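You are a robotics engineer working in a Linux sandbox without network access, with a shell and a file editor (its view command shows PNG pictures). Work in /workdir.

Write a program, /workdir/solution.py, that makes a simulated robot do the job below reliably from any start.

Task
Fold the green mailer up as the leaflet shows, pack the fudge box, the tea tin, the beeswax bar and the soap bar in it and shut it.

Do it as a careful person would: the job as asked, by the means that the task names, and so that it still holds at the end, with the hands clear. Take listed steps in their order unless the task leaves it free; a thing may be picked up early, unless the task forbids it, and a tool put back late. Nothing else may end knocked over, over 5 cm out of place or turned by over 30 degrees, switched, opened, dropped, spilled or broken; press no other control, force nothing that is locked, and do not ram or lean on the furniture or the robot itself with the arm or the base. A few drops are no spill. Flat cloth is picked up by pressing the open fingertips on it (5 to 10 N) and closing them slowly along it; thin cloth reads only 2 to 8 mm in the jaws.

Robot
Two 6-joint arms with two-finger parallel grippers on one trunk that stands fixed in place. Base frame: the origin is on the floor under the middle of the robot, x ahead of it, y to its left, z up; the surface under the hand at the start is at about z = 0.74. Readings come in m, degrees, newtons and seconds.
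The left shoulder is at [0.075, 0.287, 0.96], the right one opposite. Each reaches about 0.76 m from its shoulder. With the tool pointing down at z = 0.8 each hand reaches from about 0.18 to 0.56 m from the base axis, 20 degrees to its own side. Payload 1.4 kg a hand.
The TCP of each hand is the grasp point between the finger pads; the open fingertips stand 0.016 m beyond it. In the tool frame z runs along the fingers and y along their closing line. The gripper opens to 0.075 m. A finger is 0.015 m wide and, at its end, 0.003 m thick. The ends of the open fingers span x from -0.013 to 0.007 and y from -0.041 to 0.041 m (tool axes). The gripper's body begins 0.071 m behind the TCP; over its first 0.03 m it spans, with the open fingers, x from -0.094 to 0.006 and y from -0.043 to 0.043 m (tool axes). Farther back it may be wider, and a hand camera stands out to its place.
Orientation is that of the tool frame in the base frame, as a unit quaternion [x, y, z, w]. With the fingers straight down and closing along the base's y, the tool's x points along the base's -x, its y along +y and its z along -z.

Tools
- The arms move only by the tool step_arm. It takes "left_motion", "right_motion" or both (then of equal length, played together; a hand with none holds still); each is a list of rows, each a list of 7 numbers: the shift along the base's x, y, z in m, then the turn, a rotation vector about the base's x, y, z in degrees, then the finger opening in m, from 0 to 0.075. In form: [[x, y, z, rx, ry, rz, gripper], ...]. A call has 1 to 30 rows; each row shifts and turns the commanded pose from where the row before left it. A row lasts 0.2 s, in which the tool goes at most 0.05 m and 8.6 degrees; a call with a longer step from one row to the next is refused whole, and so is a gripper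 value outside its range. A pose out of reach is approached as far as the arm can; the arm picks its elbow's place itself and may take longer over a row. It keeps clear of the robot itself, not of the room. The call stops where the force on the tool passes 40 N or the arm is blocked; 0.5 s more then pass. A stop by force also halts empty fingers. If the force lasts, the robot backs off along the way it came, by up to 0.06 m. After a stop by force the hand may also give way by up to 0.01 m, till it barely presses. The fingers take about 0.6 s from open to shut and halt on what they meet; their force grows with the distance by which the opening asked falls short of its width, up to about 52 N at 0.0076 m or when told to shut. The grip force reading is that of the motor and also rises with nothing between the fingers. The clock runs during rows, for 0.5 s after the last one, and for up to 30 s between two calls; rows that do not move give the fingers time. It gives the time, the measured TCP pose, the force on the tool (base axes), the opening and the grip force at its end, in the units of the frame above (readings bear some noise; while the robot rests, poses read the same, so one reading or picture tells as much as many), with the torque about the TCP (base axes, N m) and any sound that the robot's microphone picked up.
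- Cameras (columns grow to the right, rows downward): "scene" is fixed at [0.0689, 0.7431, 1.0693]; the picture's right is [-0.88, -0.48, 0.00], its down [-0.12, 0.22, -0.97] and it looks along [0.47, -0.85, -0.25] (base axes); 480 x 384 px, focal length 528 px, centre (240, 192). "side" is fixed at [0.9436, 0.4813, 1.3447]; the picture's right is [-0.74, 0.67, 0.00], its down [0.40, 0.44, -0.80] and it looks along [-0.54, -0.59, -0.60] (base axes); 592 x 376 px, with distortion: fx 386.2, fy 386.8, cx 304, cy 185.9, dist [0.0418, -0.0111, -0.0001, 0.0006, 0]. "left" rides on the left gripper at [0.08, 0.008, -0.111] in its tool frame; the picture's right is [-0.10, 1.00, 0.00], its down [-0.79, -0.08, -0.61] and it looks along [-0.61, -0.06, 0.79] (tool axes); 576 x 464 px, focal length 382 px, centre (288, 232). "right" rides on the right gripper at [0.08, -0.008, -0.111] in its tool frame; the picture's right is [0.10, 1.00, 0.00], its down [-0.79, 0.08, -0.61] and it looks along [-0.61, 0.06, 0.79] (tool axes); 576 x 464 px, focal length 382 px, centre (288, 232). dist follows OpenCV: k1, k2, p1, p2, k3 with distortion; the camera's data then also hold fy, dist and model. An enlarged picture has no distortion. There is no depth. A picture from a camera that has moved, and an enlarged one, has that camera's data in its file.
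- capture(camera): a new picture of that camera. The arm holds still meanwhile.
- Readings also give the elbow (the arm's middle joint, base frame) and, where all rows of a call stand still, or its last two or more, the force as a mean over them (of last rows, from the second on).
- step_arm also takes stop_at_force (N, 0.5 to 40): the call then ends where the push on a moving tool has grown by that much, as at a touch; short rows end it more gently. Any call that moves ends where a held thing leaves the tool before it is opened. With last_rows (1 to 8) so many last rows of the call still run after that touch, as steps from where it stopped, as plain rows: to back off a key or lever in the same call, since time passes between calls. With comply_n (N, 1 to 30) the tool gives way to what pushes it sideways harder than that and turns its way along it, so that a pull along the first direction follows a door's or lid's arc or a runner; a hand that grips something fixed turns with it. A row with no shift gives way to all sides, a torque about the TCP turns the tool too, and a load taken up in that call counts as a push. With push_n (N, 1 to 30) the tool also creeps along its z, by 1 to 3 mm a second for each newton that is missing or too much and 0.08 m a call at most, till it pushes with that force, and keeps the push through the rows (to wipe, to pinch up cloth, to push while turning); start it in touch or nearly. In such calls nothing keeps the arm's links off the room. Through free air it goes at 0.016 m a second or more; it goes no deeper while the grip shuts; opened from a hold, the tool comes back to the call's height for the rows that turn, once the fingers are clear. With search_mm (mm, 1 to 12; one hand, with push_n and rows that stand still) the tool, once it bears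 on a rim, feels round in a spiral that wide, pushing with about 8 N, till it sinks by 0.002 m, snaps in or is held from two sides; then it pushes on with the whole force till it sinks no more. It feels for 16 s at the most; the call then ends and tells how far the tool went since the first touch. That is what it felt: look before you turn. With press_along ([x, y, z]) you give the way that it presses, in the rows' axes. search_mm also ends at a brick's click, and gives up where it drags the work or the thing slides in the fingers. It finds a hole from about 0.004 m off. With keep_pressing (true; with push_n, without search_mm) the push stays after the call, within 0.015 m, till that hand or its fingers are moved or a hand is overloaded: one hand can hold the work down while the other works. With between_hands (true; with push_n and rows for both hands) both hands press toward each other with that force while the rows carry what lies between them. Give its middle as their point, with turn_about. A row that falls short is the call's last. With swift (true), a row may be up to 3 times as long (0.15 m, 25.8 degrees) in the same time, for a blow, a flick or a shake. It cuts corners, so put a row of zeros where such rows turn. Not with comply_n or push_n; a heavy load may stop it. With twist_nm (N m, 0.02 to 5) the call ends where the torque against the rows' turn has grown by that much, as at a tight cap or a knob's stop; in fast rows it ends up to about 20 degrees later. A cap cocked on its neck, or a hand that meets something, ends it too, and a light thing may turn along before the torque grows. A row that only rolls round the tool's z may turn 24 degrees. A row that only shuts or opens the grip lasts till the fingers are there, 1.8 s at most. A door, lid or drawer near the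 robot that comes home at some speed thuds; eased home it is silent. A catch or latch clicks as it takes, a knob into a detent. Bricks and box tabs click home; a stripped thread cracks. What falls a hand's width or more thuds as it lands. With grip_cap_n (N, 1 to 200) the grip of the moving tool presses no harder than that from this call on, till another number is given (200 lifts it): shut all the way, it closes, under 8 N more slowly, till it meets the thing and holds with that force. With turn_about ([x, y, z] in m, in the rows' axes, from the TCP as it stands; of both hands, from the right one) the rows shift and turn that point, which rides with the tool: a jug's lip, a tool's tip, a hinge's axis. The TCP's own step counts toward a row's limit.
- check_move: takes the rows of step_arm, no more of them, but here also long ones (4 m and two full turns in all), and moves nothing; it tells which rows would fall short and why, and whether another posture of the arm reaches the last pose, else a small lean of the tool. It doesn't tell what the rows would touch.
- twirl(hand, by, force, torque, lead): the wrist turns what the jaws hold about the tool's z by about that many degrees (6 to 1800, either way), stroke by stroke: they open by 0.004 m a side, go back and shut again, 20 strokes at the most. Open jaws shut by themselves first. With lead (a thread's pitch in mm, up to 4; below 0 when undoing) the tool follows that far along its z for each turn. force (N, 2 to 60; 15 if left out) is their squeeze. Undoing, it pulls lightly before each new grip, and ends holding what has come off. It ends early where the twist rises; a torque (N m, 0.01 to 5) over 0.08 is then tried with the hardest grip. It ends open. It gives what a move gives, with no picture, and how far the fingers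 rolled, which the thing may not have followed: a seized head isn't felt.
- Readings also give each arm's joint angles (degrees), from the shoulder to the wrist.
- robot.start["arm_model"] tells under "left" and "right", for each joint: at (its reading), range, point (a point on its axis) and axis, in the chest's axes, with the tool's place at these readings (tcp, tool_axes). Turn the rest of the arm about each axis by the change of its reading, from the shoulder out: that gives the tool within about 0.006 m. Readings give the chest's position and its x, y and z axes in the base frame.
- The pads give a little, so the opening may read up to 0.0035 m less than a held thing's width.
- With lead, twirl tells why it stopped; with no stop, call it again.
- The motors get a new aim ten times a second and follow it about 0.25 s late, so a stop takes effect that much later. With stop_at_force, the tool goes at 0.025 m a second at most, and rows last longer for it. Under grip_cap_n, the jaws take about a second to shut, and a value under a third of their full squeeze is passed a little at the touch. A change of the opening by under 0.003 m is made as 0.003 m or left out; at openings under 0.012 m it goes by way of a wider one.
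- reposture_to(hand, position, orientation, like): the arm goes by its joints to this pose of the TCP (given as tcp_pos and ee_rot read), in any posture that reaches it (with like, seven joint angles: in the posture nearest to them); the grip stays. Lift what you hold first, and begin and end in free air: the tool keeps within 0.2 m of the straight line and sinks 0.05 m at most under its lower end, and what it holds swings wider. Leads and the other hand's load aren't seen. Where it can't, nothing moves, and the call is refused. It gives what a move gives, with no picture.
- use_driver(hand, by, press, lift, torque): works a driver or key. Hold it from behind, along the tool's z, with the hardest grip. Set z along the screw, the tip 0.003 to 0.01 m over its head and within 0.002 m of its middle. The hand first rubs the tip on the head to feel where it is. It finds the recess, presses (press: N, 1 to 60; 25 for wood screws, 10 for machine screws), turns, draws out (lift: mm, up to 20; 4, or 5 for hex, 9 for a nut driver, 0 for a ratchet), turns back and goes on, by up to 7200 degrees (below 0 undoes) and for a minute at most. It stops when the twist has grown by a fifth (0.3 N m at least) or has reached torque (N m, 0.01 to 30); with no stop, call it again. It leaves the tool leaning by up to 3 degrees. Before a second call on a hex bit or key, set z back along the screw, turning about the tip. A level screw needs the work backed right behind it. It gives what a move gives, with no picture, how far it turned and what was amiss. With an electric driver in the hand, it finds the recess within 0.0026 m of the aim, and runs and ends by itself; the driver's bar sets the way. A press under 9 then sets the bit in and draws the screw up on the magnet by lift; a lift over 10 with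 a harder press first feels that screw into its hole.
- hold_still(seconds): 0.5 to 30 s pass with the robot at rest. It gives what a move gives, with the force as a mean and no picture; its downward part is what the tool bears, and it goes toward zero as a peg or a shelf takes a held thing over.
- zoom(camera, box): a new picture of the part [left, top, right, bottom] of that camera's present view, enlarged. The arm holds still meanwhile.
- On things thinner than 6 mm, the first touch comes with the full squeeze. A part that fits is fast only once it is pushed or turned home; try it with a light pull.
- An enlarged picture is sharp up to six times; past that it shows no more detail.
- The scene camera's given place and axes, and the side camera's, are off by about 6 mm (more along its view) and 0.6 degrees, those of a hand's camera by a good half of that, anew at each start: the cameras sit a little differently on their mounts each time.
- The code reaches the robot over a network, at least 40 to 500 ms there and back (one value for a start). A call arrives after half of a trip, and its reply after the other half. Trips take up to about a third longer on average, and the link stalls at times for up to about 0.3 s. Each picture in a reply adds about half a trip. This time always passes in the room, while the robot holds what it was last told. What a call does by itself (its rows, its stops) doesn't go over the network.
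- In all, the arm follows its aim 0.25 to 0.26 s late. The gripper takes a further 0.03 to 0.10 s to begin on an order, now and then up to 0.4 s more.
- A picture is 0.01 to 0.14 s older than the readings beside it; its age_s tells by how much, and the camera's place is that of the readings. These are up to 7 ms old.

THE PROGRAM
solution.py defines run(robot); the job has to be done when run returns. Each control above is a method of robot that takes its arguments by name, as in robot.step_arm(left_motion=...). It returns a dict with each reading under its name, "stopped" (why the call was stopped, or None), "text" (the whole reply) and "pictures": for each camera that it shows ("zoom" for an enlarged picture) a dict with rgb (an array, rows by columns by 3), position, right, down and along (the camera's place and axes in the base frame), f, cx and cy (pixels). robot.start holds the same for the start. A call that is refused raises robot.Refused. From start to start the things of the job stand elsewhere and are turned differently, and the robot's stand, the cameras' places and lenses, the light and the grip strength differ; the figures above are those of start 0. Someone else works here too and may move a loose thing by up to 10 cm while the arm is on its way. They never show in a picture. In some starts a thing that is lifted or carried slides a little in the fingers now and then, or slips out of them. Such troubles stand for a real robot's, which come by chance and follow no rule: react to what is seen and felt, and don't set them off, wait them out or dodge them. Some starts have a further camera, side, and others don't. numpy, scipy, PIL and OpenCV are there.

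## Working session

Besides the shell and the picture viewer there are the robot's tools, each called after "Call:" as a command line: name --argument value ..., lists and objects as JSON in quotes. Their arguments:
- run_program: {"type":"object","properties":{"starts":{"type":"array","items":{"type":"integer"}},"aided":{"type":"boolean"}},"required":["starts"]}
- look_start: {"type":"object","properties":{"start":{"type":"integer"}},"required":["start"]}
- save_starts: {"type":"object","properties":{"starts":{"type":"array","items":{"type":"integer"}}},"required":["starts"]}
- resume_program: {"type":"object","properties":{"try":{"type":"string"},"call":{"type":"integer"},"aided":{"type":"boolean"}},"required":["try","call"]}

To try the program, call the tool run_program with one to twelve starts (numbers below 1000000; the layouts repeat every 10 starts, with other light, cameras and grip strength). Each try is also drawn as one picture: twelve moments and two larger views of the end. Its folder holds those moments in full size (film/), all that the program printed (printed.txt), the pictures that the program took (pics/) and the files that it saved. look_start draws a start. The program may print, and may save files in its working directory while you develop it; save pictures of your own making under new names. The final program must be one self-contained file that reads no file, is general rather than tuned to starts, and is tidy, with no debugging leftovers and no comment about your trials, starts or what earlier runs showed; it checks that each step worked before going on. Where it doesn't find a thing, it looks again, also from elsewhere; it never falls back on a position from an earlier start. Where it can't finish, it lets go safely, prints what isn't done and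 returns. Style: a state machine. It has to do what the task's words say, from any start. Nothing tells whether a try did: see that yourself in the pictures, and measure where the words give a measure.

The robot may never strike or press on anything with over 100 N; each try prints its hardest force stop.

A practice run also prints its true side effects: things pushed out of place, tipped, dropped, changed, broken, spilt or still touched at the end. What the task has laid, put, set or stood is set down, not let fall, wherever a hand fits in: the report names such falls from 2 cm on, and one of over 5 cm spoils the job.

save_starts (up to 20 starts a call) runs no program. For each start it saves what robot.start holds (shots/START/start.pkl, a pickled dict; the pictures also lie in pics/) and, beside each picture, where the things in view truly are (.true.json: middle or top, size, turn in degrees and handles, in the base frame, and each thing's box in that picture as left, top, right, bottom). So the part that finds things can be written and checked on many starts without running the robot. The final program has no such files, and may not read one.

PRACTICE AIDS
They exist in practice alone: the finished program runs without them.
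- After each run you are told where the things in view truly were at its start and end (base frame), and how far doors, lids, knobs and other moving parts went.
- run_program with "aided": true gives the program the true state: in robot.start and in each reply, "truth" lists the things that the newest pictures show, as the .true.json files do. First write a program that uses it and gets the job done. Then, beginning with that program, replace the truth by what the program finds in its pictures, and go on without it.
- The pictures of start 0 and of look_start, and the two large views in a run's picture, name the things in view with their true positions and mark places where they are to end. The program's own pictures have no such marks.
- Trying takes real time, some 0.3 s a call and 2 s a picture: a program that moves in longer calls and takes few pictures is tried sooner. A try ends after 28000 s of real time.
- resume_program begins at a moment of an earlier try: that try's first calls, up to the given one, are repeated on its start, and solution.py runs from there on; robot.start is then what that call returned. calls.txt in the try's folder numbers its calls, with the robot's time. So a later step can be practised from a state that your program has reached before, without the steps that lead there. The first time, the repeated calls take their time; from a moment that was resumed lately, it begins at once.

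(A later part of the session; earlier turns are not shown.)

```bash
cd /workdir/dev; cat a_math.py b_arm.py c_mailer.py
```

```text
from functools import cached_property

import cv2
import numpy as np
from scipy.optimize import least_squares
from scipy.spatial import cKDTree
from scipy.spatial.transform import Rotation

# ---------------------------------------------------------------- geometry

X, Y, Z = np.eye(3)
MM = 0.001
CUBE = np.array([(x, y, z) for x in (-1, 1) for y in (-1, 1) for z in (-1, 1)])


def vec(*values):
    return np.array(values, float)


def unit(v):
    return v / np.linalg.norm(v)


def rot(v):
    """Rotation matrix of a rotation vector in radians."""
    return cv2.Rodrigues(np.asarray(v, float))[0]


def turn(axis, degrees):
    return rot(np.asarray(axis, float) * np.radians(degrees))


def rotvec(matrix):
    return Rotation.from_matrix(matrix).as_rotvec()


def orthonormal(matrix):
    u, _, vt = np.linalg.svd(matrix)
    return u @ vt


def wrap(degrees):
    return (degrees + 180) % 360 - 180


def polar(degrees):
    return vec(np.cos(np.radians(degrees)), np.sin(np.radians(degrees)), 0)


def azimuth(v):
    return np.degrees(np.arctan2(v[1], v[0]))


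def aim(heading, lean=0.0, bank=0.0):
    """Tool axes with the fingers' sloping edge toward `heading`.

    The fingers point down, then forward by `lean` and to the left by `bank` (degrees).
    """
    return turn(Z, heading) @ turn(X, bank) @ turn(Y, -lean) @ np.diag([-1.0, 1.0, -1.0])


class Frame:
    """A rigid placement: an origin and axes (the columns of a matrix)."""

    def __init__(self, origin=(0, 0, 0), axes=np.eye(3)):
        self.origin, self.axes = np.array(origin, float), axes

    def __matmul__(self, other):
        if isinstance(other, Frame):
            return Frame(self @ other.origin, self.axes @ other.axes)
        return np.asarray(other) @ self.axes.T + self.origin

    def inverse(self):
        return Frame(-self.origin @ self.axes, self.axes.T)

    def shifted(self, by):
        return Frame(self.origin + by, self.axes)

    def nudged(self, step):
        """Shifted by step[:3] and turned about its origin by the rotation vector step[3:]."""
        return Frame(self.origin + step[:3], rot(step[3:]) @ self.axes)

    def minus(self, other):
        """The step that nudges `other` into this frame."""
        return np.r_[self.origin - other.origin, rotvec(self.axes @ other.axes.T)]

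    def blend(self, other, share):
        return self.nudged(share * other.minus(self))

    @property
    def yaw(self):
        return azimuth(self.axes[:, 0])


def swing(point, axis, degrees):
    """The motion that turns about a line."""
    axes = turn(axis, degrees)
    return Frame(point - axes @ point, axes)


# ---------------------------------------------------------------- the arms

SIDE = {"left": 1, "right": -1}
JOINTS = [0, 1, 3, 4, 5, 6]
TIP = Frame((0, 0, 0.016))
WRIST = vec(-0.044, 0, -0.182)
OPEN, SHUT = 0.075, 0.0
STIFFNESS = vec(80, 80, 80, 10, 10, 10)           # N m per radian, joint by joint
DRAG = np.radians([0.2, 0.8, 0.55, 0.33, 0.38, 0.48])  # how far a joint trails its command
FLEX = np.radians([0.06, 0.05, 0.1, 0.66, 0.6, 0.6])    # radians per N m, unseen by the readings
LINK_MASS = (1.2, 0.9, 0.6, 0.8)

# The arm's error terms and their spreads: joint zeros, sag, backlash, base and camera mount.
ZERO, SAG, LASH, BASE, MOUNT = (slice(6 * k, 6 * k + 6) for k in range(5))
ERROR_SPREAD = np.r_[np.radians([0.7, 0.7, 0.7, 3, 3, 3]), np.radians([0.01, 0.06, 0.1, 0.4, 0.3, 0.01]),
                     np.radians([0.1] * 6), [0.015] * 3, np.radians([0.8] * 3),
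                     [0.003] * 3, np.radians([0.4] * 3)]


def finger_hulls(gap):
    """Convex pieces of the fingers and their rail, in the fingertip frame."""
    sections = [(0.0, -0.006, 0.003), (-0.018, -0.022, 0.007), (-0.046, -0.05, 0.014),
                (-0.066, -0.094, 0.023), (-0.088, -0.094, 0.023)]
    hulls = [[(x, side * (gap / 2 + y), z) for z, back, thick in pair for x in (0.006, back) for y in (0, thick)]
             for side in (1, -1) for pair in zip(sections, sections[1:])]
    hulls.append([(x, y, z) for x in (0.008, -0.096) for y in (-0.05, 0.05) for z in (-0.074, -0.106)])
    return np.array(hulls)


class Arm:
    """One arm: its kinematics as read, and the errors that lie between reading and truth."""

    def __init__(self, name, start):
        model, chest = start["arm_model"][name], vec(*start["chest position"])
        self.name, self.side = name, SIDE[name]
        self.at = np.radians(model["at"])[JOINTS]
        self.range = np.radians(model["range"])[JOINTS]
        self.points = np.array(model["point"])[JOINTS] + chest
        self.axes = np.array([unit(a) for a in np.array(model["axis"])[JOINTS]])
        self.rest = Frame(model["tcp"] + chest, orthonormal(np.array(model["tool_axes"]).T)) @ TIP
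        self.error = np.zeros(30)
        self.read(start)
        self.mount = self.reading.inverse() @ camera_frame(start["pictures"][name])
        self.lose_track()
        self.sense, self.trim, self.drag = np.zeros(6), np.zeros(6), DRAG.copy()
        self.doubt = np.tile(np.diag(np.radians([0.4, 0.2]) ** 2), (6, 1, 1))
        self.grip = self.gap

    def lose_track(self):
        """Take the readings for the command, which is not known exactly."""
        self.sent, self.command, self.wanted = self.reading, self.q.copy(), self.q.copy()
        self.load, self.lost = np.zeros(6), True

    def read(self, reply):
        name = self.name
        self.reading = Frame(reply[name + "_tcp_pos"], Rotation.from_quat(reply[name + "_ee_rot"]).as_matrix()) @ TIP
        self.q = self.solve(self.reading, np.radians(reply[name + "_joint angles"])[JOINTS])[0]
        self.gap = reply[name + "_finger_gap"]

    def chain(self, q):
        """The fingertip frame, and each joint's point and axis, at joint angles q."""
        axes, shift = np.eye(3), np.zeros(3)
        points, lines = np.empty((6, 3)), np.empty((6, 3))
        for j, (line, point, angle) in enumerate(zip(self.axes, self.points, q - self.at)):
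            points[j], lines[j] = axes @ point + shift, axes @ line
            axes = axes @ rot(line * angle)
            shift = points[j] - axes @ point
        return Frame(shift, axes) @ self.rest, points, lines

    def jacobian(self, q):
        tip, points, lines = self.chain(q)
        return tip, np.vstack([np.cross(lines, tip.origin - points).T, lines.T])

    def solve(self, goal, q):
        """Joint angles for a fingertip frame, and by how much they miss it (m)."""
        weight = vec(1, 1, 1, 0.2, 0.2, 0.2)
        for _ in range(40):
            tip, jacobian = self.jacobian(q)
            miss, jacobian = goal.minus(tip) * weight, jacobian * weight[:, None]
            if miss @ miss < 1e-10:
                break
            step = np.linalg.solve(jacobian.T @ jacobian + 1e-5 * np.eye(6), jacobian.T @ miss)
            q = np.clip(q + step * min(1, 0.4 / (np.abs(step).max() + 1e-9)), *self.range.T)
        return q, np.linalg.norm(miss)

    def gravity(self, q):
        tip, points, lines = self.chain(q)
        centres = [points[1:3].mean(0), points[2:4].mean(0), points[4], tip @ vec(-0.044, 0, -0.116)]
        weights = 9.8 * np.array(LINK_MASS)[:, None] * (np.arange(6) <= np.array([[1], [2], [3], [5]]))
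        arms = np.array(centres)[:, None] - points
        return (weights * (arms[..., 0] * lines[:, 1] - arms[..., 1] * lines[:, 0])).sum(0)

    def footing(self, error):
        axes = rot(error[BASE][3:])
        return Frame(self.points[0] - axes @ self.points[0] + error[BASE][:3], axes)

    def true_tip(self, q, lag, error, torque=None):
        torque = self.gravity(q) if torque is None else torque
        bent = q + error[ZERO] + error[SAG] * torque + error[LASH] * np.tanh(lag / 0.002)
        return self.footing(error) @ self.chain(bent)[0]

    def true_mount(self, error):
        return self.mount.nudged(error[MOUNT])

    @property
    def tip(self):
        """Where the fingertips truly are."""
        return self.true_tip(self.q - self.flex(self.q, self.load), self.command - self.q, self.error)

    @property
    def goal(self):
        """Where the fingertips are meant to be."""
        return self.true_tip(self.wanted - self.flex(self.wanted, self.load), np.zeros(6), self.error)

    @property
    def push(self):
        """The force that the fingertips exert, judged by how far the joints stay behind."""
        levers = self.jacobian(self.q)[1][:3].T / STIFFNESS[:, None]
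        return self.load[:3] + np.linalg.lstsq(levers, self.wanted - self.q, rcond=None)[0]

    def hulls(self):
        """Convex pieces that hold the whole arm."""
        tip, (_, shoulder, elbow, knuckle, motor, _) = self.tip, self.chain(self.q)[1]
        wrist, palm, eye = tip @ np.array([WRIST, (-0.044, 0, -0.125), self.mount.origin])
        limbs = [(shoulder, elbow, 0.06), (elbow, knuckle, 0.06), (knuckle, wrist, 0.04), (wrist, palm, 0.032),
                 (wrist, wrist + 0.07 * unit(motor - wrist), 0.034), (palm, eye, 0.007), (eye, eye, 0.025)]
        return [*(tip @ finger_hulls(self.gap)), *(np.r_[a + r * CUBE, b + r * CUBE] for a, b, r in limbs)]

    def flex(self, q, load):
        """How far the links bend back behind the joints' readings under a load."""
        return FLEX * (load @ self.jacobian(q)[1]) if load.any() else 0

    def angles_for(self, goal, near=None, load=np.zeros(6)):
        """The joint readings that put the fingertips truly at `goal`, and the miss (m)."""
        near = self.wanted if near is None else near
        q, miss = self.solve(self.footing(self.error).inverse() @ goal, near + self.error[ZERO])
        q = q - self.error[ZERO] - self.error[SAG] * self.gravity(q) + self.flex(q, load)
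        return q, miss + 0.2 * np.abs(q - np.clip(q, *self.range.T)).max()

    def learn(self):
        """In free air: revise each joint's offset and drag from where it has come to rest."""
        short = self.wanted - self.q
        for j, sense in enumerate(self.sense):
            doubt, cause = self.doubt[j] + np.diag(np.radians([0.1, 0.05]) ** 2), vec(1, sense)
            gain = doubt @ cause / (cause @ doubt @ cause + np.radians(0.12) ** 2)
            self.doubt[j] = doubt - np.outer(gain, cause @ doubt)
            self.trim[j], self.drag[j] = (self.trim[j], self.drag[j]) + gain * np.clip(short[j], -0.015, 0.015)
        self.drag = np.clip(self.drag, 0.3 * DRAG, 2 * DRAG)
        self.sense = np.where(np.abs(short) > 0.001, np.sign(short), self.sense)

    def outreach(self, frame):
        """The frame, tilted away from the shoulder as far as the arm needs to reach it in comfort."""
        axis = np.cross(unit((frame.origin - self.points[0]) * vec(1, 1, 0)), Z)
        tilted = [Frame(frame.origin, turn(axis, tilt) @ frame.axes) for tilt in range(0, 52, 3)]
        return max(tilted, key=lambda option: min(self.slack(option), 8))

    def posture(self, goal):
        """As angles_for, whatever the arm's present posture."""
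        bearing = -self.side * azimuth(goal @ WRIST - self.points[0])
        seeds = [np.radians([bearing, 40, 80, 50, yaw, roll]) for yaw in (45, 90, 135) for roll in (-80, 0, 80)]
        return self.angles_for(goal, max(seeds, key=lambda q: np.trace(self.chain(q)[0].axes.T @ goal.axes)))

    def slack(self, goal):
        """The least distance of a joint from its end at `goal` (degrees); negative if out of reach."""
        q, miss = self.posture(goal)
        if miss > 0.0005:
            return -50 - 1000 * miss
        return np.degrees(min(np.abs(q[:, None] - self.range).min(), q[2] - np.radians(50)))


# ---------------------------------------------------------------- the mailer
# Its frame: the origin under the middle of the floor, x to its right side, y toward the lid.

TABLE = 0.74
CARD = 2.9 * MM
FRONT_Y, BACK_Y, SIDE_X, EAR_X, WALL = -0.0665, 0.0665, 0.1083, 0.105, 0.0632
LID_Y, TUCK_Y, WING_X, INNER = 0.1297, 0.259, 0.0972, 0.0607
CREASE_STIFFNESS = {"front": 1.0, "back": 1.0, "lid": 0.92, "tuck": 0.87, "ear": 0.27, "side": 0.65, "wing": 0.58}


def springback(angle):
    """Where a crease comes to rest after it was bent to `angle`."""
    return max(0.565 * (angle - 8), 0)


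def resistance(kind, angle, most=0):
    """The moment that holds a crease at `angle` when it has been bent to `most` before."""
    return CREASE_STIFFNESS[kind] * np.radians(max(angle - springback(max(angle, most)), 0))


def mirrored(half):
    return half + [(-x, y) for x, y in half[::-1] if x]


def panel_table():
    """Each panel's name, parent, a point of its crease, the way it extends, and its outline (mm)."""
    panels = [
        ("floor", None, (0, 0), (0, 1), mirrored([(108.3, -66.5), (108.3, 66.5)])),
        ("front", "floor", (0, -66.5), (0, -1), mirrored(
            [(0, -118.5), (4, -119.3), (7.8, -121.7), (10.2, -125.3), (11, -129.5), (105.3, -129.5), (105.3, -66.5)])),
        ("back", "floor", (0, 66.5), (0, 1), mirrored([(105.3, 66.5), (105.3, 129.7)])),
        ("lid", "back", (0, 129.7), (0, 1), mirrored([(97.2, 129.7), (97.2, 259.3)])),
        ("tuck", "lid", (0, 259.3), (0, 1), mirrored(
            [(92, 259.3), (92, 296), (90.5, 303.5), (86, 310), (79.5, 314.3), (72, 315.8)]))]
    ear = [(105.3, 69.5), (163.5, 69.5), (166.5, 72.5), (166.5, 112), (143, 124.5), (105.3, 126.8)]
    wing = [(97.2, 131.4), (104, 132.5), (112, 136.5), (120, 142.3), (128, 150.5), (135, 159.5),
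            (150.3, 187), (150.3, 234), (97.2, 252.8)]
    for hand, s in SIDE.items():
        for name, parent, crease, outline in (
                ("front ear", "front", (105.3, -66.5), [(x, -y) for x, y in ear]),
                ("back ear", "back", (105.3, 66.5), ear),
                ("outer", "floor", (108.3, 0), [(108.3, -68), (171.4, -68), (171.4, 68), (108.3, 68)]),
                ("top", hand + " outer", (171.4, 0), [(171.4, -64.5), (177.8, -64.2), (177.8, 64.2), (171.4, 64.5)]),
                ("inner", hand + " top", (177.8, 0), [(177.8, -64.2), (238.5, -61), (238.5, 61), (177.8, 64.2)]),
                ("wing", "lid", (97.2, 129.7), wing)):
            panels.append((f"{hand} {name}", parent, (-s * crease[0], crease[1]), (-s, 0), [(-s * x, y) for x, y in outline]))
    return panels


class Pattern:
    """The die-cut shape: which panel lies where, and points along all edges."""
    CELL, CORNER, SPACING = 0.25 * MM, vec(-0.26, -0.15), 2 * MM

    def __init__(self):
        table = panel_table()
        self.names = [row[0] for row in table]
        self.parent = [self.names.index(row[1]) if row[1] else -1 for row in table]
        self.crease = np.array([(x * MM, y * MM, CARD / 2) for _, _, (x, y), _, _ in table])
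        self.axis = np.array([np.cross(vec(*row[3], 0), Z) for row in table])
        self.outlines = [np.array(row[4]) * MM for row in table]
        self.moves_with = np.eye(len(table), dtype=bool)
        for k, parent in enumerate(self.parent[1:], 1):
            self.moves_with[k] |= self.moves_with[parent]
        slots = [np.array([(99.3, 20.8), (104, 20.8), (104, 48.3), (99.3, 48.3)]) * [a * MM, b * MM]
                 for a in (1, -1) for b in (1, -1)]
        loops = [(k, loop, k) for k, loop in enumerate(self.outlines)] + [(0, loop, -1) for loop in slots]
        self.map = np.zeros((1920, 2080), np.uint8)
        for _, loop, fill in loops:
            corners = np.int32(np.round(((loop - self.CORNER) / self.CELL - 0.5) * 16))
            cv2.fillPoly(self.map, [corners], fill + 1, shift=4)
        rows = []
        for k, loop, fill in loops:
            following = np.roll(loop, -1, 0)
            winding = np.sign(np.sum(loop[:, 0] * following[:, 1] - loop[:, 1] * following[:, 0]))
            for a, b in zip(loop, following):
                count = int(np.ceil(np.linalg.norm(b - a) / self.SPACING))
                out = unit(vec(b[1] - a[1], a[0] - b[0])) * (winding if fill >= 0 else -winding)
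                rows += [(*(a + (b - a) * (i + 0.5) / count), *out, k) for i in range(count)]
        rows = np.array(rows)
        self.edge, self.outward, self.owner = rows[:, :2], rows[:, 2:4], rows[:, 4].astype(int)
        self.neighbour = self.panel_at(self.edge + 0.6 * MM * self.outward)
        self.tree = cKDTree(self.edge[::4])

    def distance(self, xy):
        """How far points lie beside the flat blank."""
        return np.where(self.panel_at(xy) < 0, self.tree.query(xy, distance_upper_bound=0.2)[0], 0)

    def panel_at(self, xy):
        """The panel's index at points of the flat blank, -1 beside it."""
        cell = np.clip((xy - self.CORNER) / self.CELL, 0, vec(2079, 1919)).astype(int)
        return self.map[cell[..., 1], cell[..., 0]].astype(int) - 1


PATTERN = Pattern()


class Mailer:
    """The mailer's place and the angles of its creases (degrees; 90 is folded)."""

    def __init__(self, frame, angles=None):
        self.frame = frame
        self.angles = dict.fromkeys(PATTERN.names, 0.0) | (angles or {})

    def bent(self, angles):
        return Mailer(self.frame, self.angles | angles)

    def rocked(self, degrees):
        """With the floor tilted up about the back crease by that much."""
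        hinge, axes = self.frame @ vec(0, BACK_Y, 0), turn(Z, self.frame.yaw)
        level = Frame(vec(*hinge[:2], TABLE) - axes @ vec(0, BACK_Y, 0), axes)
        return Mailer(level @ swing(vec(0, BACK_Y, CARD / 2), X, -degrees), self.angles)

    @property
    def tilt(self):
        return np.degrees(np.arcsin(self.frame.axes[2, 1]))

    def panels(self):
        """For each panel, the motion that takes its flat place to its place in the room."""
        frames = [self.frame]
        for k, name in enumerate(PATTERN.names[1:], 1):
            frames.append(frames[PATTERN.parent[k]] @ swing(PATTERN.crease[k], PATTERN.axis[k], self.angles[name]))
        return frames

    def panel(self, name):
        return self.panels()[PATTERN.names.index(name)]

    def flap(self, name, angle=None):
        """A flap's frame, at its own angle or another: x along its crease, y out across it, z off its inner face.

        Flaps that mirror each other get frames that do, so some of these are left-handed.
        """
        k = PATTERN.names.index(name)
        out = np.cross(Z, PATTERN.axis[k])
        along = X if out[1] else -Y if "front" in name else Y
        lying = Frame(PATTERN.crease[k], np.c_[along, out, Z])
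        return self.bent({} if angle is None else {name: angle}).panel(name) @ lying

    def corners(self):
        return np.concatenate([frame @ np.c_[outline, np.zeros(len(outline))]
                               for frame, outline in zip(self.panels(), PATTERN.outlines)])

    def visible_edges(self, eye):
        """Edge points of the faces seen from `eye`: places, outward directions, tangents and panels."""
        frames = self.panels()
        origins, axes = np.array([f.origin for f in frames]), np.array([f.axes for f in frames])
        eyes = np.einsum("kji,kj->ki", axes, eye - origins)
        facing = eyes[:, 2] > CARD / 2
        keep = (PATTERN.neighbour < 0) | (facing[PATTERN.neighbour] != facing[PATTERN.owner])
        owner, outward = PATTERN.owner[keep], PATTERN.outward[keep]
        local = np.c_[PATTERN.edge[keep], CARD * facing[owner]]
        points = np.einsum("nij,nj->ni", axes[owner], local) + origins[owner]
        sight = points - eye
        seen = np.abs((sight * axes[owner, :, 2]).sum(1)) > 0.1 * np.linalg.norm(sight, axis=1)
        for k in range(len(frames)):
            rays = sight @ axes[k]
            share = (CARD / 2 - eyes[k, 2]) / np.where(np.abs(rays[:, 2]) < 1e-9, 1e-9, rays[:, 2])
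            hit = PATTERN.panel_at(eyes[k, :2] + share[:, None] * rays[:, :2]) == k
            seen &= ~(hit & (share > 0) & (share < 0.998) & (owner != k))
        plane = axes[owner[seen], :, :2]
        return (points[seen], np.einsum("nij,nj->ni", plane, outward[seen]),
                np.einsum("nij,nj->ni", plane, outward[seen][:, ::-1] * [-1, 1]), owner[seen])
```

```bash
cd /workdir/dev; cat d_vision.py e_rig.py f_calib.py
```

```text
# ---------------------------------------------------------------- seeing

def camera_frame(picture):
    return Frame(picture["position"], orthonormal(np.c_[picture["right"], picture["down"], picture["along"]]))


class View:
    """A picture, the camera's place, and how well that place is known (m, radians)."""

    def __init__(self, picture, frame, spread):
        self.rgb, self.f, self.centre = picture["rgb"], picture["f"], vec(picture["cx"], picture["cy"])
        self.frame, self.spread = frame, np.repeat(spread, 3)
        self.hidden = np.zeros(self.rgb.shape[:2], np.uint8)
        colours = self.rgb.astype(np.float32)
        self.green = cv2.GaussianBlur(colours[..., 1] - np.maximum(colours[..., 0], colours[..., 2]), (0, 0), 0.7)

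    def project(self, points):
        local = self.frame.inverse() @ points
        return local[..., :2] / np.maximum(local[..., 2:], 0.005) * self.f + self.centre

    def on_plane(self, pixels, height):
        rays = np.c_[(np.atleast_2d(pixels) - self.centre) / self.f, np.ones(len(np.atleast_2d(pixels)))] @ self.frame.axes.T
        return self.frame.origin + rays * (height - self.frame.origin[2]) / np.minimum(rays[:, 2:], -1e-3)

    def sample(self, image, points):
        """The image's values at a grid of points in the room, and where they are in sight."""
        x, y = np.float32(np.moveaxis(self.project(points) - 0.5, -1, 0))
        seen = cv2.remap(1 - self.hidden, x, y, cv2.INTER_NEAREST) > 0
        return cv2.remap(image, x, y, cv2.INTER_LINEAR), seen

    def hide(self, hulls, margin):
        mask = np.zeros_like(self.hidden)
        for hull in hulls:
            if ((self.frame.inverse() @ hull)[:, 2] > 0.005).any():
                cv2.fillConvexPoly(mask, cv2.convexHull(np.int32(np.clip(self.project(hull), -9999, 9999))), 1)
        self.hidden |= cv2.dilate(mask, cv2.getStructuringElement(cv2.MORPH_ELLIPSE, (2 * margin + 1,) * 2))

    @cached_property
    def green_edges(self):
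        """Points where green ends, with the directions that lead out of it."""
        box = np.ones((7, 7), np.uint8)
        high, low = cv2.dilate(self.green, box), cv2.erode(self.green, box)
        excess = self.green - (high + np.minimum(low, 0)) / 2
        inside = np.uint8((excess > 0) & (high > 12) & (self.green > 3))
        rim = inside > cv2.erode(inside, cv2.getStructuringElement(cv2.MORPH_CROSS, (3, 3)))
        rim &= (low < 0.3 * high) & (self.hidden == 0)
        y, x = np.nonzero(rim[3:-3, 3:-3])
        y, x = y + 3, x + 3
        slope = np.c_[cv2.Sobel(self.green, cv2.CV_32F, 1, 0)[y, x], cv2.Sobel(self.green, cv2.CV_32F, 0, 1)[y, x]] / 8
        steep = np.linalg.norm(slope, axis=1) + 1e-6
        out = -slope / steep[:, None]
        return np.c_[x, y] + 0.5 + out * np.clip(excess[y, x] / steep, -1, 1.2)[:, None], out


COARSE = (30, 20, 12, 8, 5, 3, 2, 1.5, 1, 1, 1)
FINE = COARSE[3:]


def edge_terms(view, mailer, scale):
    """Match a view's green edges with the mailer's: weights, misses and their slopes by each unknown."""
    pixels, normals = view.green_edges
    points, outward, tangent, owner = mailer.visible_edges(view.frame.origin)
    spots = view.project(points)
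    along = view.project(points + 1e-4 * tangent) - spots
    length = np.linalg.norm(along, axis=1, keepdims=True) + 1e-12
    across = along[:, ::-1] * [-1, 1] / length
    across *= np.sign(((view.project(points + 1e-4 * outward) - spots) * across).sum(1))[:, None]
    stress = 2 * max(scale, 5)
    k = cKDTree(np.c_[spots, across * stress]).query(np.c_[pixels, normals * stress])[1]
    points, across, offset = points[k], across[k], pixels - spots[k]
    miss = (offset * across).sum(1)
    aside = np.maximum(np.abs((offset * along[k] / length[k]).sum(1)) - length[k, 0] * PATTERN.SPACING / 2e-4, 0)
    weight = ((normals * across).sum(1) > 0.7) / (1 + (miss ** 2 + aside ** 2) / (1.5 * scale) ** 2) ** 2
    local = view.frame.inverse() @ points
    depth = np.maximum(local[:, 2:], 0.005)
    slope = np.c_[across / depth, -(across * local[:, :2]).sum(1, keepdims=True) / depth ** 2] @ view.frame.axes.T * view.f
    creases = [np.cross(f.axes @ axis, points - f @ crease)
               for f, axis, crease in zip(mailer.panels(), PATTERN.axis, PATTERN.crease)]
    by_angles = np.einsum("kni,ni->nk", np.array(creases), slope) * PATTERN.moves_with[owner[k]]
    by_mailer = np.c_[slope, np.cross(points - mailer.frame.origin, slope), by_angles]
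    return weight, miss, by_mailer, -np.c_[slope, np.cross(points - view.frame.origin, slope)]


def fit(views, mailer, place=(1e-6,) * 6, creases=None, scales=FINE):
    """Adjust the mailer and the views' cameras, each within its spread, till the edges agree.

    Returns the mailer, the share of edges explained in each view, and the information matrix.
    """
    first, frames, names = mailer, [v.frame for v in views], PATTERN.names
    own = 6 + len(names)
    spread = np.r_[place, np.radians([(creases or {}).get(n, 1e-4) for n in names]), *[v.spread for v in views]]
    for scale in scales:
        information, shares = np.zeros((len(spread),) * 2), []
        pull = -np.r_[mailer.frame.minus(first.frame), np.radians([mailer.angles[n] - first.angles[n] for n in names]),
                      *[v.frame.minus(f) for v, f in zip(views, frames)]] / spread ** 2
        for i, view in enumerate(views):
            weight, miss, by_mailer, by_camera = edge_terms(view, mailer, scale)
            shares.append(weight.sum() / max(len(weight), 100))
            columns = np.r_[:own, own + 6 * i:own + 6 * i + 6]
            slopes = np.c_[by_mailer, by_camera]
            weighted = slopes.T * weight / (8 * scale ** 2)
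            information[np.ix_(columns, columns)] += weighted @ slopes
            pull[columns] += weighted @ miss
        step = spread * np.linalg.solve(information * spread * spread[:, None] + np.eye(len(spread)), pull * spread)
        mailer = Mailer(mailer.frame.nudged(step[:6]),
                        {n: mailer.angles[n] + d for n, d in zip(names, np.degrees(step[6:own]))})
        for view, nudge in zip(views, step[own:].reshape(-1, 6)):
            view.frame = view.frame.nudged(nudge)
    return mailer, shares, information


def refit(views, mailer, doubts=(), rocking=False):
    """Fit the mailer anew, trying several angles for the creases in doubt; also the share of edges explained."""
    frames = [view.frame for view in views]
    place = (0.015, 0.015, 0.01, 0.1, 0.02, 0.1) if rocking else (0.015, 0.015, 0.0005, 0.003, 0.003, 0.1)
    creases = {name: 15 if name in doubts else 4 for name in PATTERN.names[1:]}

    def attempt(guess):
        for view, frame in zip(views, frames):
            view.frame = frame
        found, shares, _ = fit(views, guess, place, creases, COARSE)
        return found, np.mean(shares)

    guesses = [mailer.rocked(0), mailer.rocked(mailer.angles["back"])] if rocking else [mailer]
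    best = max(map(attempt, guesses), key=lambda result: result[1])
    for name in doubts:
        others = [attempt(best[0].bent({name: mailer.angles[name] + step})) for step in (-50, -25, 25)]
        best = max(best, *others, key=lambda result: result[1])
    return attempt(best[0])


def table_grid(cell):
    """Points of the table's plane in front of the robot; rows run along y."""
    x, y = np.meshgrid(np.arange(-0.1, 1.0, cell), np.arange(-0.75, 0.75, cell))
    return np.stack([x, y, np.full_like(x, TABLE + CARD)], -1)


def search_blank(views):
    """The flat blank's rough place, and the share of it that the views bear out."""
    cell = 0.005
    grid = table_grid(cell)
    votes, counts = np.zeros(grid.shape[:2], np.float32), 1e-6
    for view in views:
        colours = view.rgb.astype(np.float32)
        wood = colours[..., 0] - colours[..., 2] > 0.15 * colours[..., 0] + 8
        vote, seen = view.sample(np.where(view.green > 10, 1, np.where(wood, -1, 0)).astype(np.float32), grid)
        votes, counts = votes + vote * seen, counts + np.abs(vote) * seen
    votes = np.float32(votes / np.maximum(counts, 1))
    offsets = np.stack(np.meshgrid(*[np.arange(-70, 71) * cell] * 2), -1)
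    best = (-np.inf, None)
    for yaw in range(-180, 180, 3):
        shape = np.float32(PATTERN.panel_at(offsets @ turn(Z, yaw)[:2, :2]) >= 0)
        _, score, _, (column, row) = cv2.minMaxLoc(cv2.filter2D(votes, -1, shape / shape.sum(), borderType=cv2.BORDER_CONSTANT))
        if score > best[0]:
            best = (score, Frame((*grid[row, column, :2], TABLE), turn(Z, yaw)))
    return Mailer(best[1]), best[0]


def fingertip_marks(gap):
    return np.array([(0.0055, side * (gap / 2 + 0.0012), 0) for side in (1, -1)])


def find_fingertips(view, expected):
    """The pixels of the two fingertips' ends, or None where they do not stand out."""
    light, found = view.rgb.max(2).astype(np.float32), []
    for x, y in np.int32(expected):
        patch = cv2.resize(light[y - 32:y + 40, x - 32:x + 32], None, fx=4, fy=4, interpolation=cv2.INTER_LINEAR)
        dark, bright = np.percentile(patch, 4), np.percentile(patch, 55)
        solid = cv2.morphologyEx(np.uint8(patch < (dark + bright) / 2), cv2.MORPH_OPEN, np.ones((9, 9), np.uint8))
        _, labels, stats, _ = cv2.connectedComponentsWithStats(solid)
        if bright < dark + 50 or len(stats) < 2:
            return None
        rows, columns = np.nonzero(labels == 1 + np.argmax(stats[1:, cv2.CC_STAT_AREA]))
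        end = columns[rows < rows.min() + 12]
        if rows.min() < 4 or np.ptp(end) > 56:
            return None
        found.append((x - 32 + (end.mean() + 0.5) / 4, y - 32 + rows.min() / 4))
    return np.array(found)


# ---------------------------------------------------------------- the robot

JOINT_STEP = np.radians([5, 5, 6, 8, 8, 8])


class Trouble(Exception):
    """A step did not work."""


class Stop:
    """A point on a hand's way: the fingertips' frame, their opening, and the force they should exert."""

    def __init__(self, frame, grip=None, force=(0, 0, 0), torque=(0, 0, 0)):
        self.frame = Frame(frame.origin, frame.axes * [1, np.sign(np.linalg.det(frame.axes)), 1])
        self.grip, self.load = grip, np.r_[force, torque].astype(float)


class Rig:
    """Moves the arms by their true fingertip frames, and takes pictures with corrected cameras."""

    def __init__(self, robot):
        self.robot = robot
        self.arms = {name: Arm(name, robot.start) for name in SIDE}
        self.left, self.right = self.arms.values()
        self.fixed = {name: {k: v for k, v in picture.items() if k != "rgb"} | {"size": picture["rgb"].shape[1::-1]}
                      for name, picture in robot.start["pictures"].items() if name not in SIDE}
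        self.corrections = {name: np.zeros(6) for name in self.fixed}
        self.sounds = []

    def other(self, arm):
        return self.right if arm is self.left else self.left

    def absorb(self, reply):
        self.reply = reply
        for arm in self.arms.values():
            arm.read(reply)

    def row(self, arm):
        """The rows that take the arm's command to what is wanted now."""
        jacobian = arm.jacobian(arm.wanted)[1]
        command = arm.wanted + arm.trim + arm.drag * arm.sense + jacobian.T @ arm.load / STIFFNESS
        arm.command = np.clip(command, arm.range[:, 0] + 0.005, arm.range[:, 1] - 0.005)
        frame = arm.chain(arm.command)[0]
        step = (frame @ TIP.inverse()).minus(arm.sent @ TIP.inverse())
        arm.sent = frame
        return np.r_[step[:3], np.degrees(step[3:]), arm.grip]

    def send(self, rows, **options):
        """Play rows (for each hand a list of equal length), splitting steps that are too long."""
        played = {name: [] for name in rows}
        for steps in zip(*rows.values()):
            parts = int(max(max(np.linalg.norm(s[:3]) / 0.048, np.linalg.norm(s[3:6]) / 8.4) for s in steps)) + 1
            for name, step in zip(rows, steps):
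                played[name] += [[*map(float, step[:6] / parts), float(step[6])]] * parts
        for i in range(0, len(next(iter(played.values()))), 30):
            reply = self.robot.step_arm(**{name + "_motion": r[i:i + 30] for name, r in played.items()}, **options)
            self.absorb(reply)
            if reply["stopped"] or "out of reach" in reply["text"]:
                for name in rows:
                    self.arms[name].lose_track()
                raise Trouble(f"the arm stopped short: {reply['stopped'] or 'out of reach'}")

    def move(self, ways, speed=0.15, rest=1, **options):
        """Take each arm through its stops; the arms pass their stops together. `speed` is in m/s."""
        ways = {arm: way if isinstance(way, list) else [way] for arm, way in ways.items()}
        plans = {arm: [] for arm in ways}
        lasts = {arm: Stop(arm.goal, arm.grip, *arm.load.reshape(2, 3)) for arm in ways}
        for stops in zip(*ways.values()):
            count = 1
            for last, stop in zip(lasts.values(), stops):
                step = stop.frame.minus(last.frame)
                length = max(np.linalg.norm(step[:3]), 0.2 * np.linalg.norm(step[3:]), 0.003 * np.linalg.norm(stop.load - last.load))
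                count = max(count, int(np.ceil(length / (0.2 * speed) - 0.05)))
            for arm, stop in zip(ways, stops):
                last, plan = lasts[arm], plans[arm]
                grip = last.grip if stop.grip is None else stop.grip
                for share in np.arange(1, count + 1) / count:
                    load = last.load + share * (stop.load - last.load)
                    q, miss = arm.angles_for(last.frame.blend(stop.frame, share), plan[-1][0] if plan else None, load)
                    if miss > 0.004 and share == 1:
                        raise Trouble(f"the {arm.name} hand cannot reach {stop.frame.origin.round(3)}")
                    plan.append((q, grip, load))
                lasts[arm] = Stop(stop.frame, grip, *stop.load.reshape(2, 3))
        self.play(plans, rest, **options)

    def travel(self, stops, rest=0):
        """Swing each arm to a stop through free air, joint by joint."""
        ends = {arm: arm.posture(stop.frame) for arm, stop in stops.items()}
        if any(miss > 0.004 for _, miss in ends.values()):
            raise Trouble("a hand cannot reach its place")
        count = 1 + int(max(np.abs((q - arm.wanted) / JOINT_STEP).max() for arm, (q, _) in ends.items()))
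        self.play({arm: [(q, arm.grip if stops[arm].grip is None else stops[arm].grip, np.zeros(6))
                         for q in np.linspace(arm.wanted, end, count + 1)[1:]] for arm, (end, _) in ends.items()}, rest)

    def play(self, plans, rest, **options):
        """Run through each arm's joint angles, openings and loads, and stay for `rest` rows."""
        rows = {}
        for arm, plan in plans.items():
            rows[arm.name] = []
            for q, arm.grip, arm.load in plan + plan[-1:] * rest:
                arm.sense = np.clip(arm.sense + (q - arm.wanted) / 0.004, -1, 1)
                arm.wanted = q
                rows[arm.name].append(self.row(arm))
        self.send(rows, **options)

    def resume(self, arm):
        """In free air: give the arm its place outright, so that later steps start from a known command."""
        arm.sent, arm.lost = arm.chain(arm.wanted)[0], False
        tcp = arm.sent @ TIP.inverse()
        self.absorb(self.robot.reposture_to(
            hand=arm.name, position=tcp.origin.tolist(), orientation=Rotation.from_matrix(tcp.axes).as_quat().tolist(),
            like=np.degrees(np.insert(arm.wanted, 2, 0)).tolist()))

    def settle(self, *arms, within=0.001):
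        """In free air: correct the commands till the fingertips are where they are wanted."""
        for _ in range(4):
            rows = {}
            for arm in arms:
                miss = arm.tip.minus(arm.goal)
                if np.linalg.norm(miss[:3]) > within or np.linalg.norm(miss[3:]) > 15 * within:
                    arm.learn()
                    rows[arm.name] = [self.row(arm), self.row(arm)]
            if not rows:
                return
            self.send(rows)

    def grip(self, arm, opening, **options):
        arm.grip = opening
        self.send({arm.name: [self.row(arm)] * 1}, **options)

    def look(self, arm):
        """A view from the arm's own camera; it notes the joints, for learning the arm's errors."""
        picture = self.robot.capture(camera=arm.name)["pictures"][arm.name]
        arm.q = arm.solve(camera_frame(picture) @ arm.mount.inverse(), arm.q)[0]
        view = View(picture, arm.tip @ arm.true_mount(arm.error), (0.0015, np.radians(0.3)))
        view.q, view.lag, view.gap = arm.q.copy(), arm.command - arm.q, arm.gap
        view.hide(arm.tip @ finger_hulls(arm.gap), 16)
        view.hide(self.other(arm).hulls(), 6)
        return view

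    def watch(self, name, points=None):
        """A view from a fixed camera, enlarged to hold `points`."""
        camera = self.fixed[name]
        frame = camera_frame(camera).nudged(self.corrections[name])
        box = np.r_[0, 0, camera["size"]]
        if points is not None:
            local = frame.inverse() @ points
            pixels = local[:, :2] / np.maximum(local[:, 2:], 0.05) * camera["f"] + [camera["cx"], camera["cy"]]
            low, high = np.maximum(pixels.min(0) - 8, 0), np.minimum(pixels.max(0) + 8, camera["size"])
            if (high - low > 20).all():
                box = np.r_[low, high]
        picture = self.robot.zoom(camera=name, box=[int(b) for b in box])["pictures"]["zoom"]
        view = View(picture, frame, (0.001, np.radians(0.1)))
        view.hide(self.left.hulls() + self.right.hulls(), 6)
        return view


# ---------------------------------------------------------------- learning the arms' errors

class Survey:
    """Views of the flat blank, from which the errors of the arms and the fixed cameras are found."""
    SCATTER = np.r_[[0.0004] * 3, [0.0015] * 3]
    FIXED_SPREAD = np.r_[[0.007] * 3, np.radians([0.6] * 3)]

    def __init__(self, rig):
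        self.rig, self.places, self.sights = rig, [], []
        self.tips = {name: [] for name in SIDE}

    def begin(self, mailer):
        """The blank lies in a new place from here on."""
        self.places.append(mailer.frame)

    def add(self, name, view, scales=COARSE):
        """Find a view's camera from the blank in it; tells whether that worked."""
        if name in SIDE:
            arm = self.rig.arms[name]
            tips = find_fingertips(view, view.project(arm.tip @ fingertip_marks(view.gap)))
            if tips is not None:
                self.tips[name].append((view.gap, (tips - view.centre) / view.f))
        view.spread = np.repeat([0.02, 0.06], 3)
        _, (share,), information = fit([view], Mailer(self.places[-1]), scales=scales)
        if share < (0.5 if name in SIDE else 0.25):
            return False
        covariance = np.linalg.inv(information[-6:, -6:] + np.eye(6)) + np.diag(self.SCATTER ** 2)
        root = np.linalg.cholesky(np.linalg.inv(covariance)).T
        posture = (view.q, view.lag, self.rig.arms[name].gravity(view.q)) if name in SIDE else None
        self.sights.append((name, len(self.places) - 1, self.places[-1].inverse() @ view.frame, root, posture))
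        return True

    def count(self, name):
        return sum(sight[0] == name for sight in self.sights)

    def misses(self, name, error, places):
        """How far one camera's sights are from what the error terms predict, in spreads."""
        arm, rows = self.rig.arms.get(name), []
        if arm:
            mount = arm.true_mount(error)
            rows.append(error / ERROR_SPREAD)
            if self.tips[name]:
                gap, seen = (np.median(values, 0) for values in zip(*self.tips[name]))
                local = mount.inverse() @ fingertip_marks(gap)
                rows.append((local[:, :2] / local[:, 2:] - seen).ravel() / 0.0015)
        else:
            frame = camera_frame(self.rig.fixed[name]).nudged(error)
            rows.append(error / self.FIXED_SPREAD)
        for camera, place, relative, root, posture in self.sights:
            if camera == name:
                if arm:
                    frame = arm.true_tip(posture[0], posture[1], error, posture[2]) @ mount
                miss = root @ frame.minus(places[place] @ relative)
                rows.append(miss / (1 + miss @ miss / 40) ** 0.25)
        return np.concatenate(rows)

    def solve(self):
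        """Find all errors and the blank's places together; returns the blank's last place."""
        rig = self.rig
        for _ in range(4):
            errors = {name: arm.error for name, arm in rig.arms.items()} | rig.corrections
            shared = 3 * len(self.places)
            size = shared + sum(map(len, errors.values()))
            normal, pull, at = np.diag([1 / 0.1 ** 2] * shared + [0.0] * (size - shared)), np.zeros(size), shared
            spans = {}
            for name, error in errors.items():
                def misses(step, name=name, error=error):
                    return self.misses(name, error + step[shared:], self.moved(step[:shared]))
                now = misses(np.zeros(shared + len(error)))
                slopes = np.array([misses(step) - now for step in np.eye(shared + len(error)) * 1e-6]) / 1e-6
                spans[name] = np.r_[at:at + len(error)]
                columns, at = np.r_[:shared, spans[name]], at + len(error)
                normal[np.ix_(columns, columns)] += slopes @ slopes.T
                pull[columns] -= slopes @ now
            step = np.linalg.solve(normal, pull)
            self.places = self.moved(step[:shared])
            for name, error in errors.items():
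                error += step[spans[name]]
            if np.abs(step).max() < 3e-4:
                break
        return Mailer(self.places[-1])

    def moved(self, steps):
        return [place.nudged(vec(x, y, 0, 0, 0, a)) for place, (x, y, a) in zip(self.places, steps.reshape(-1, 3))]
```

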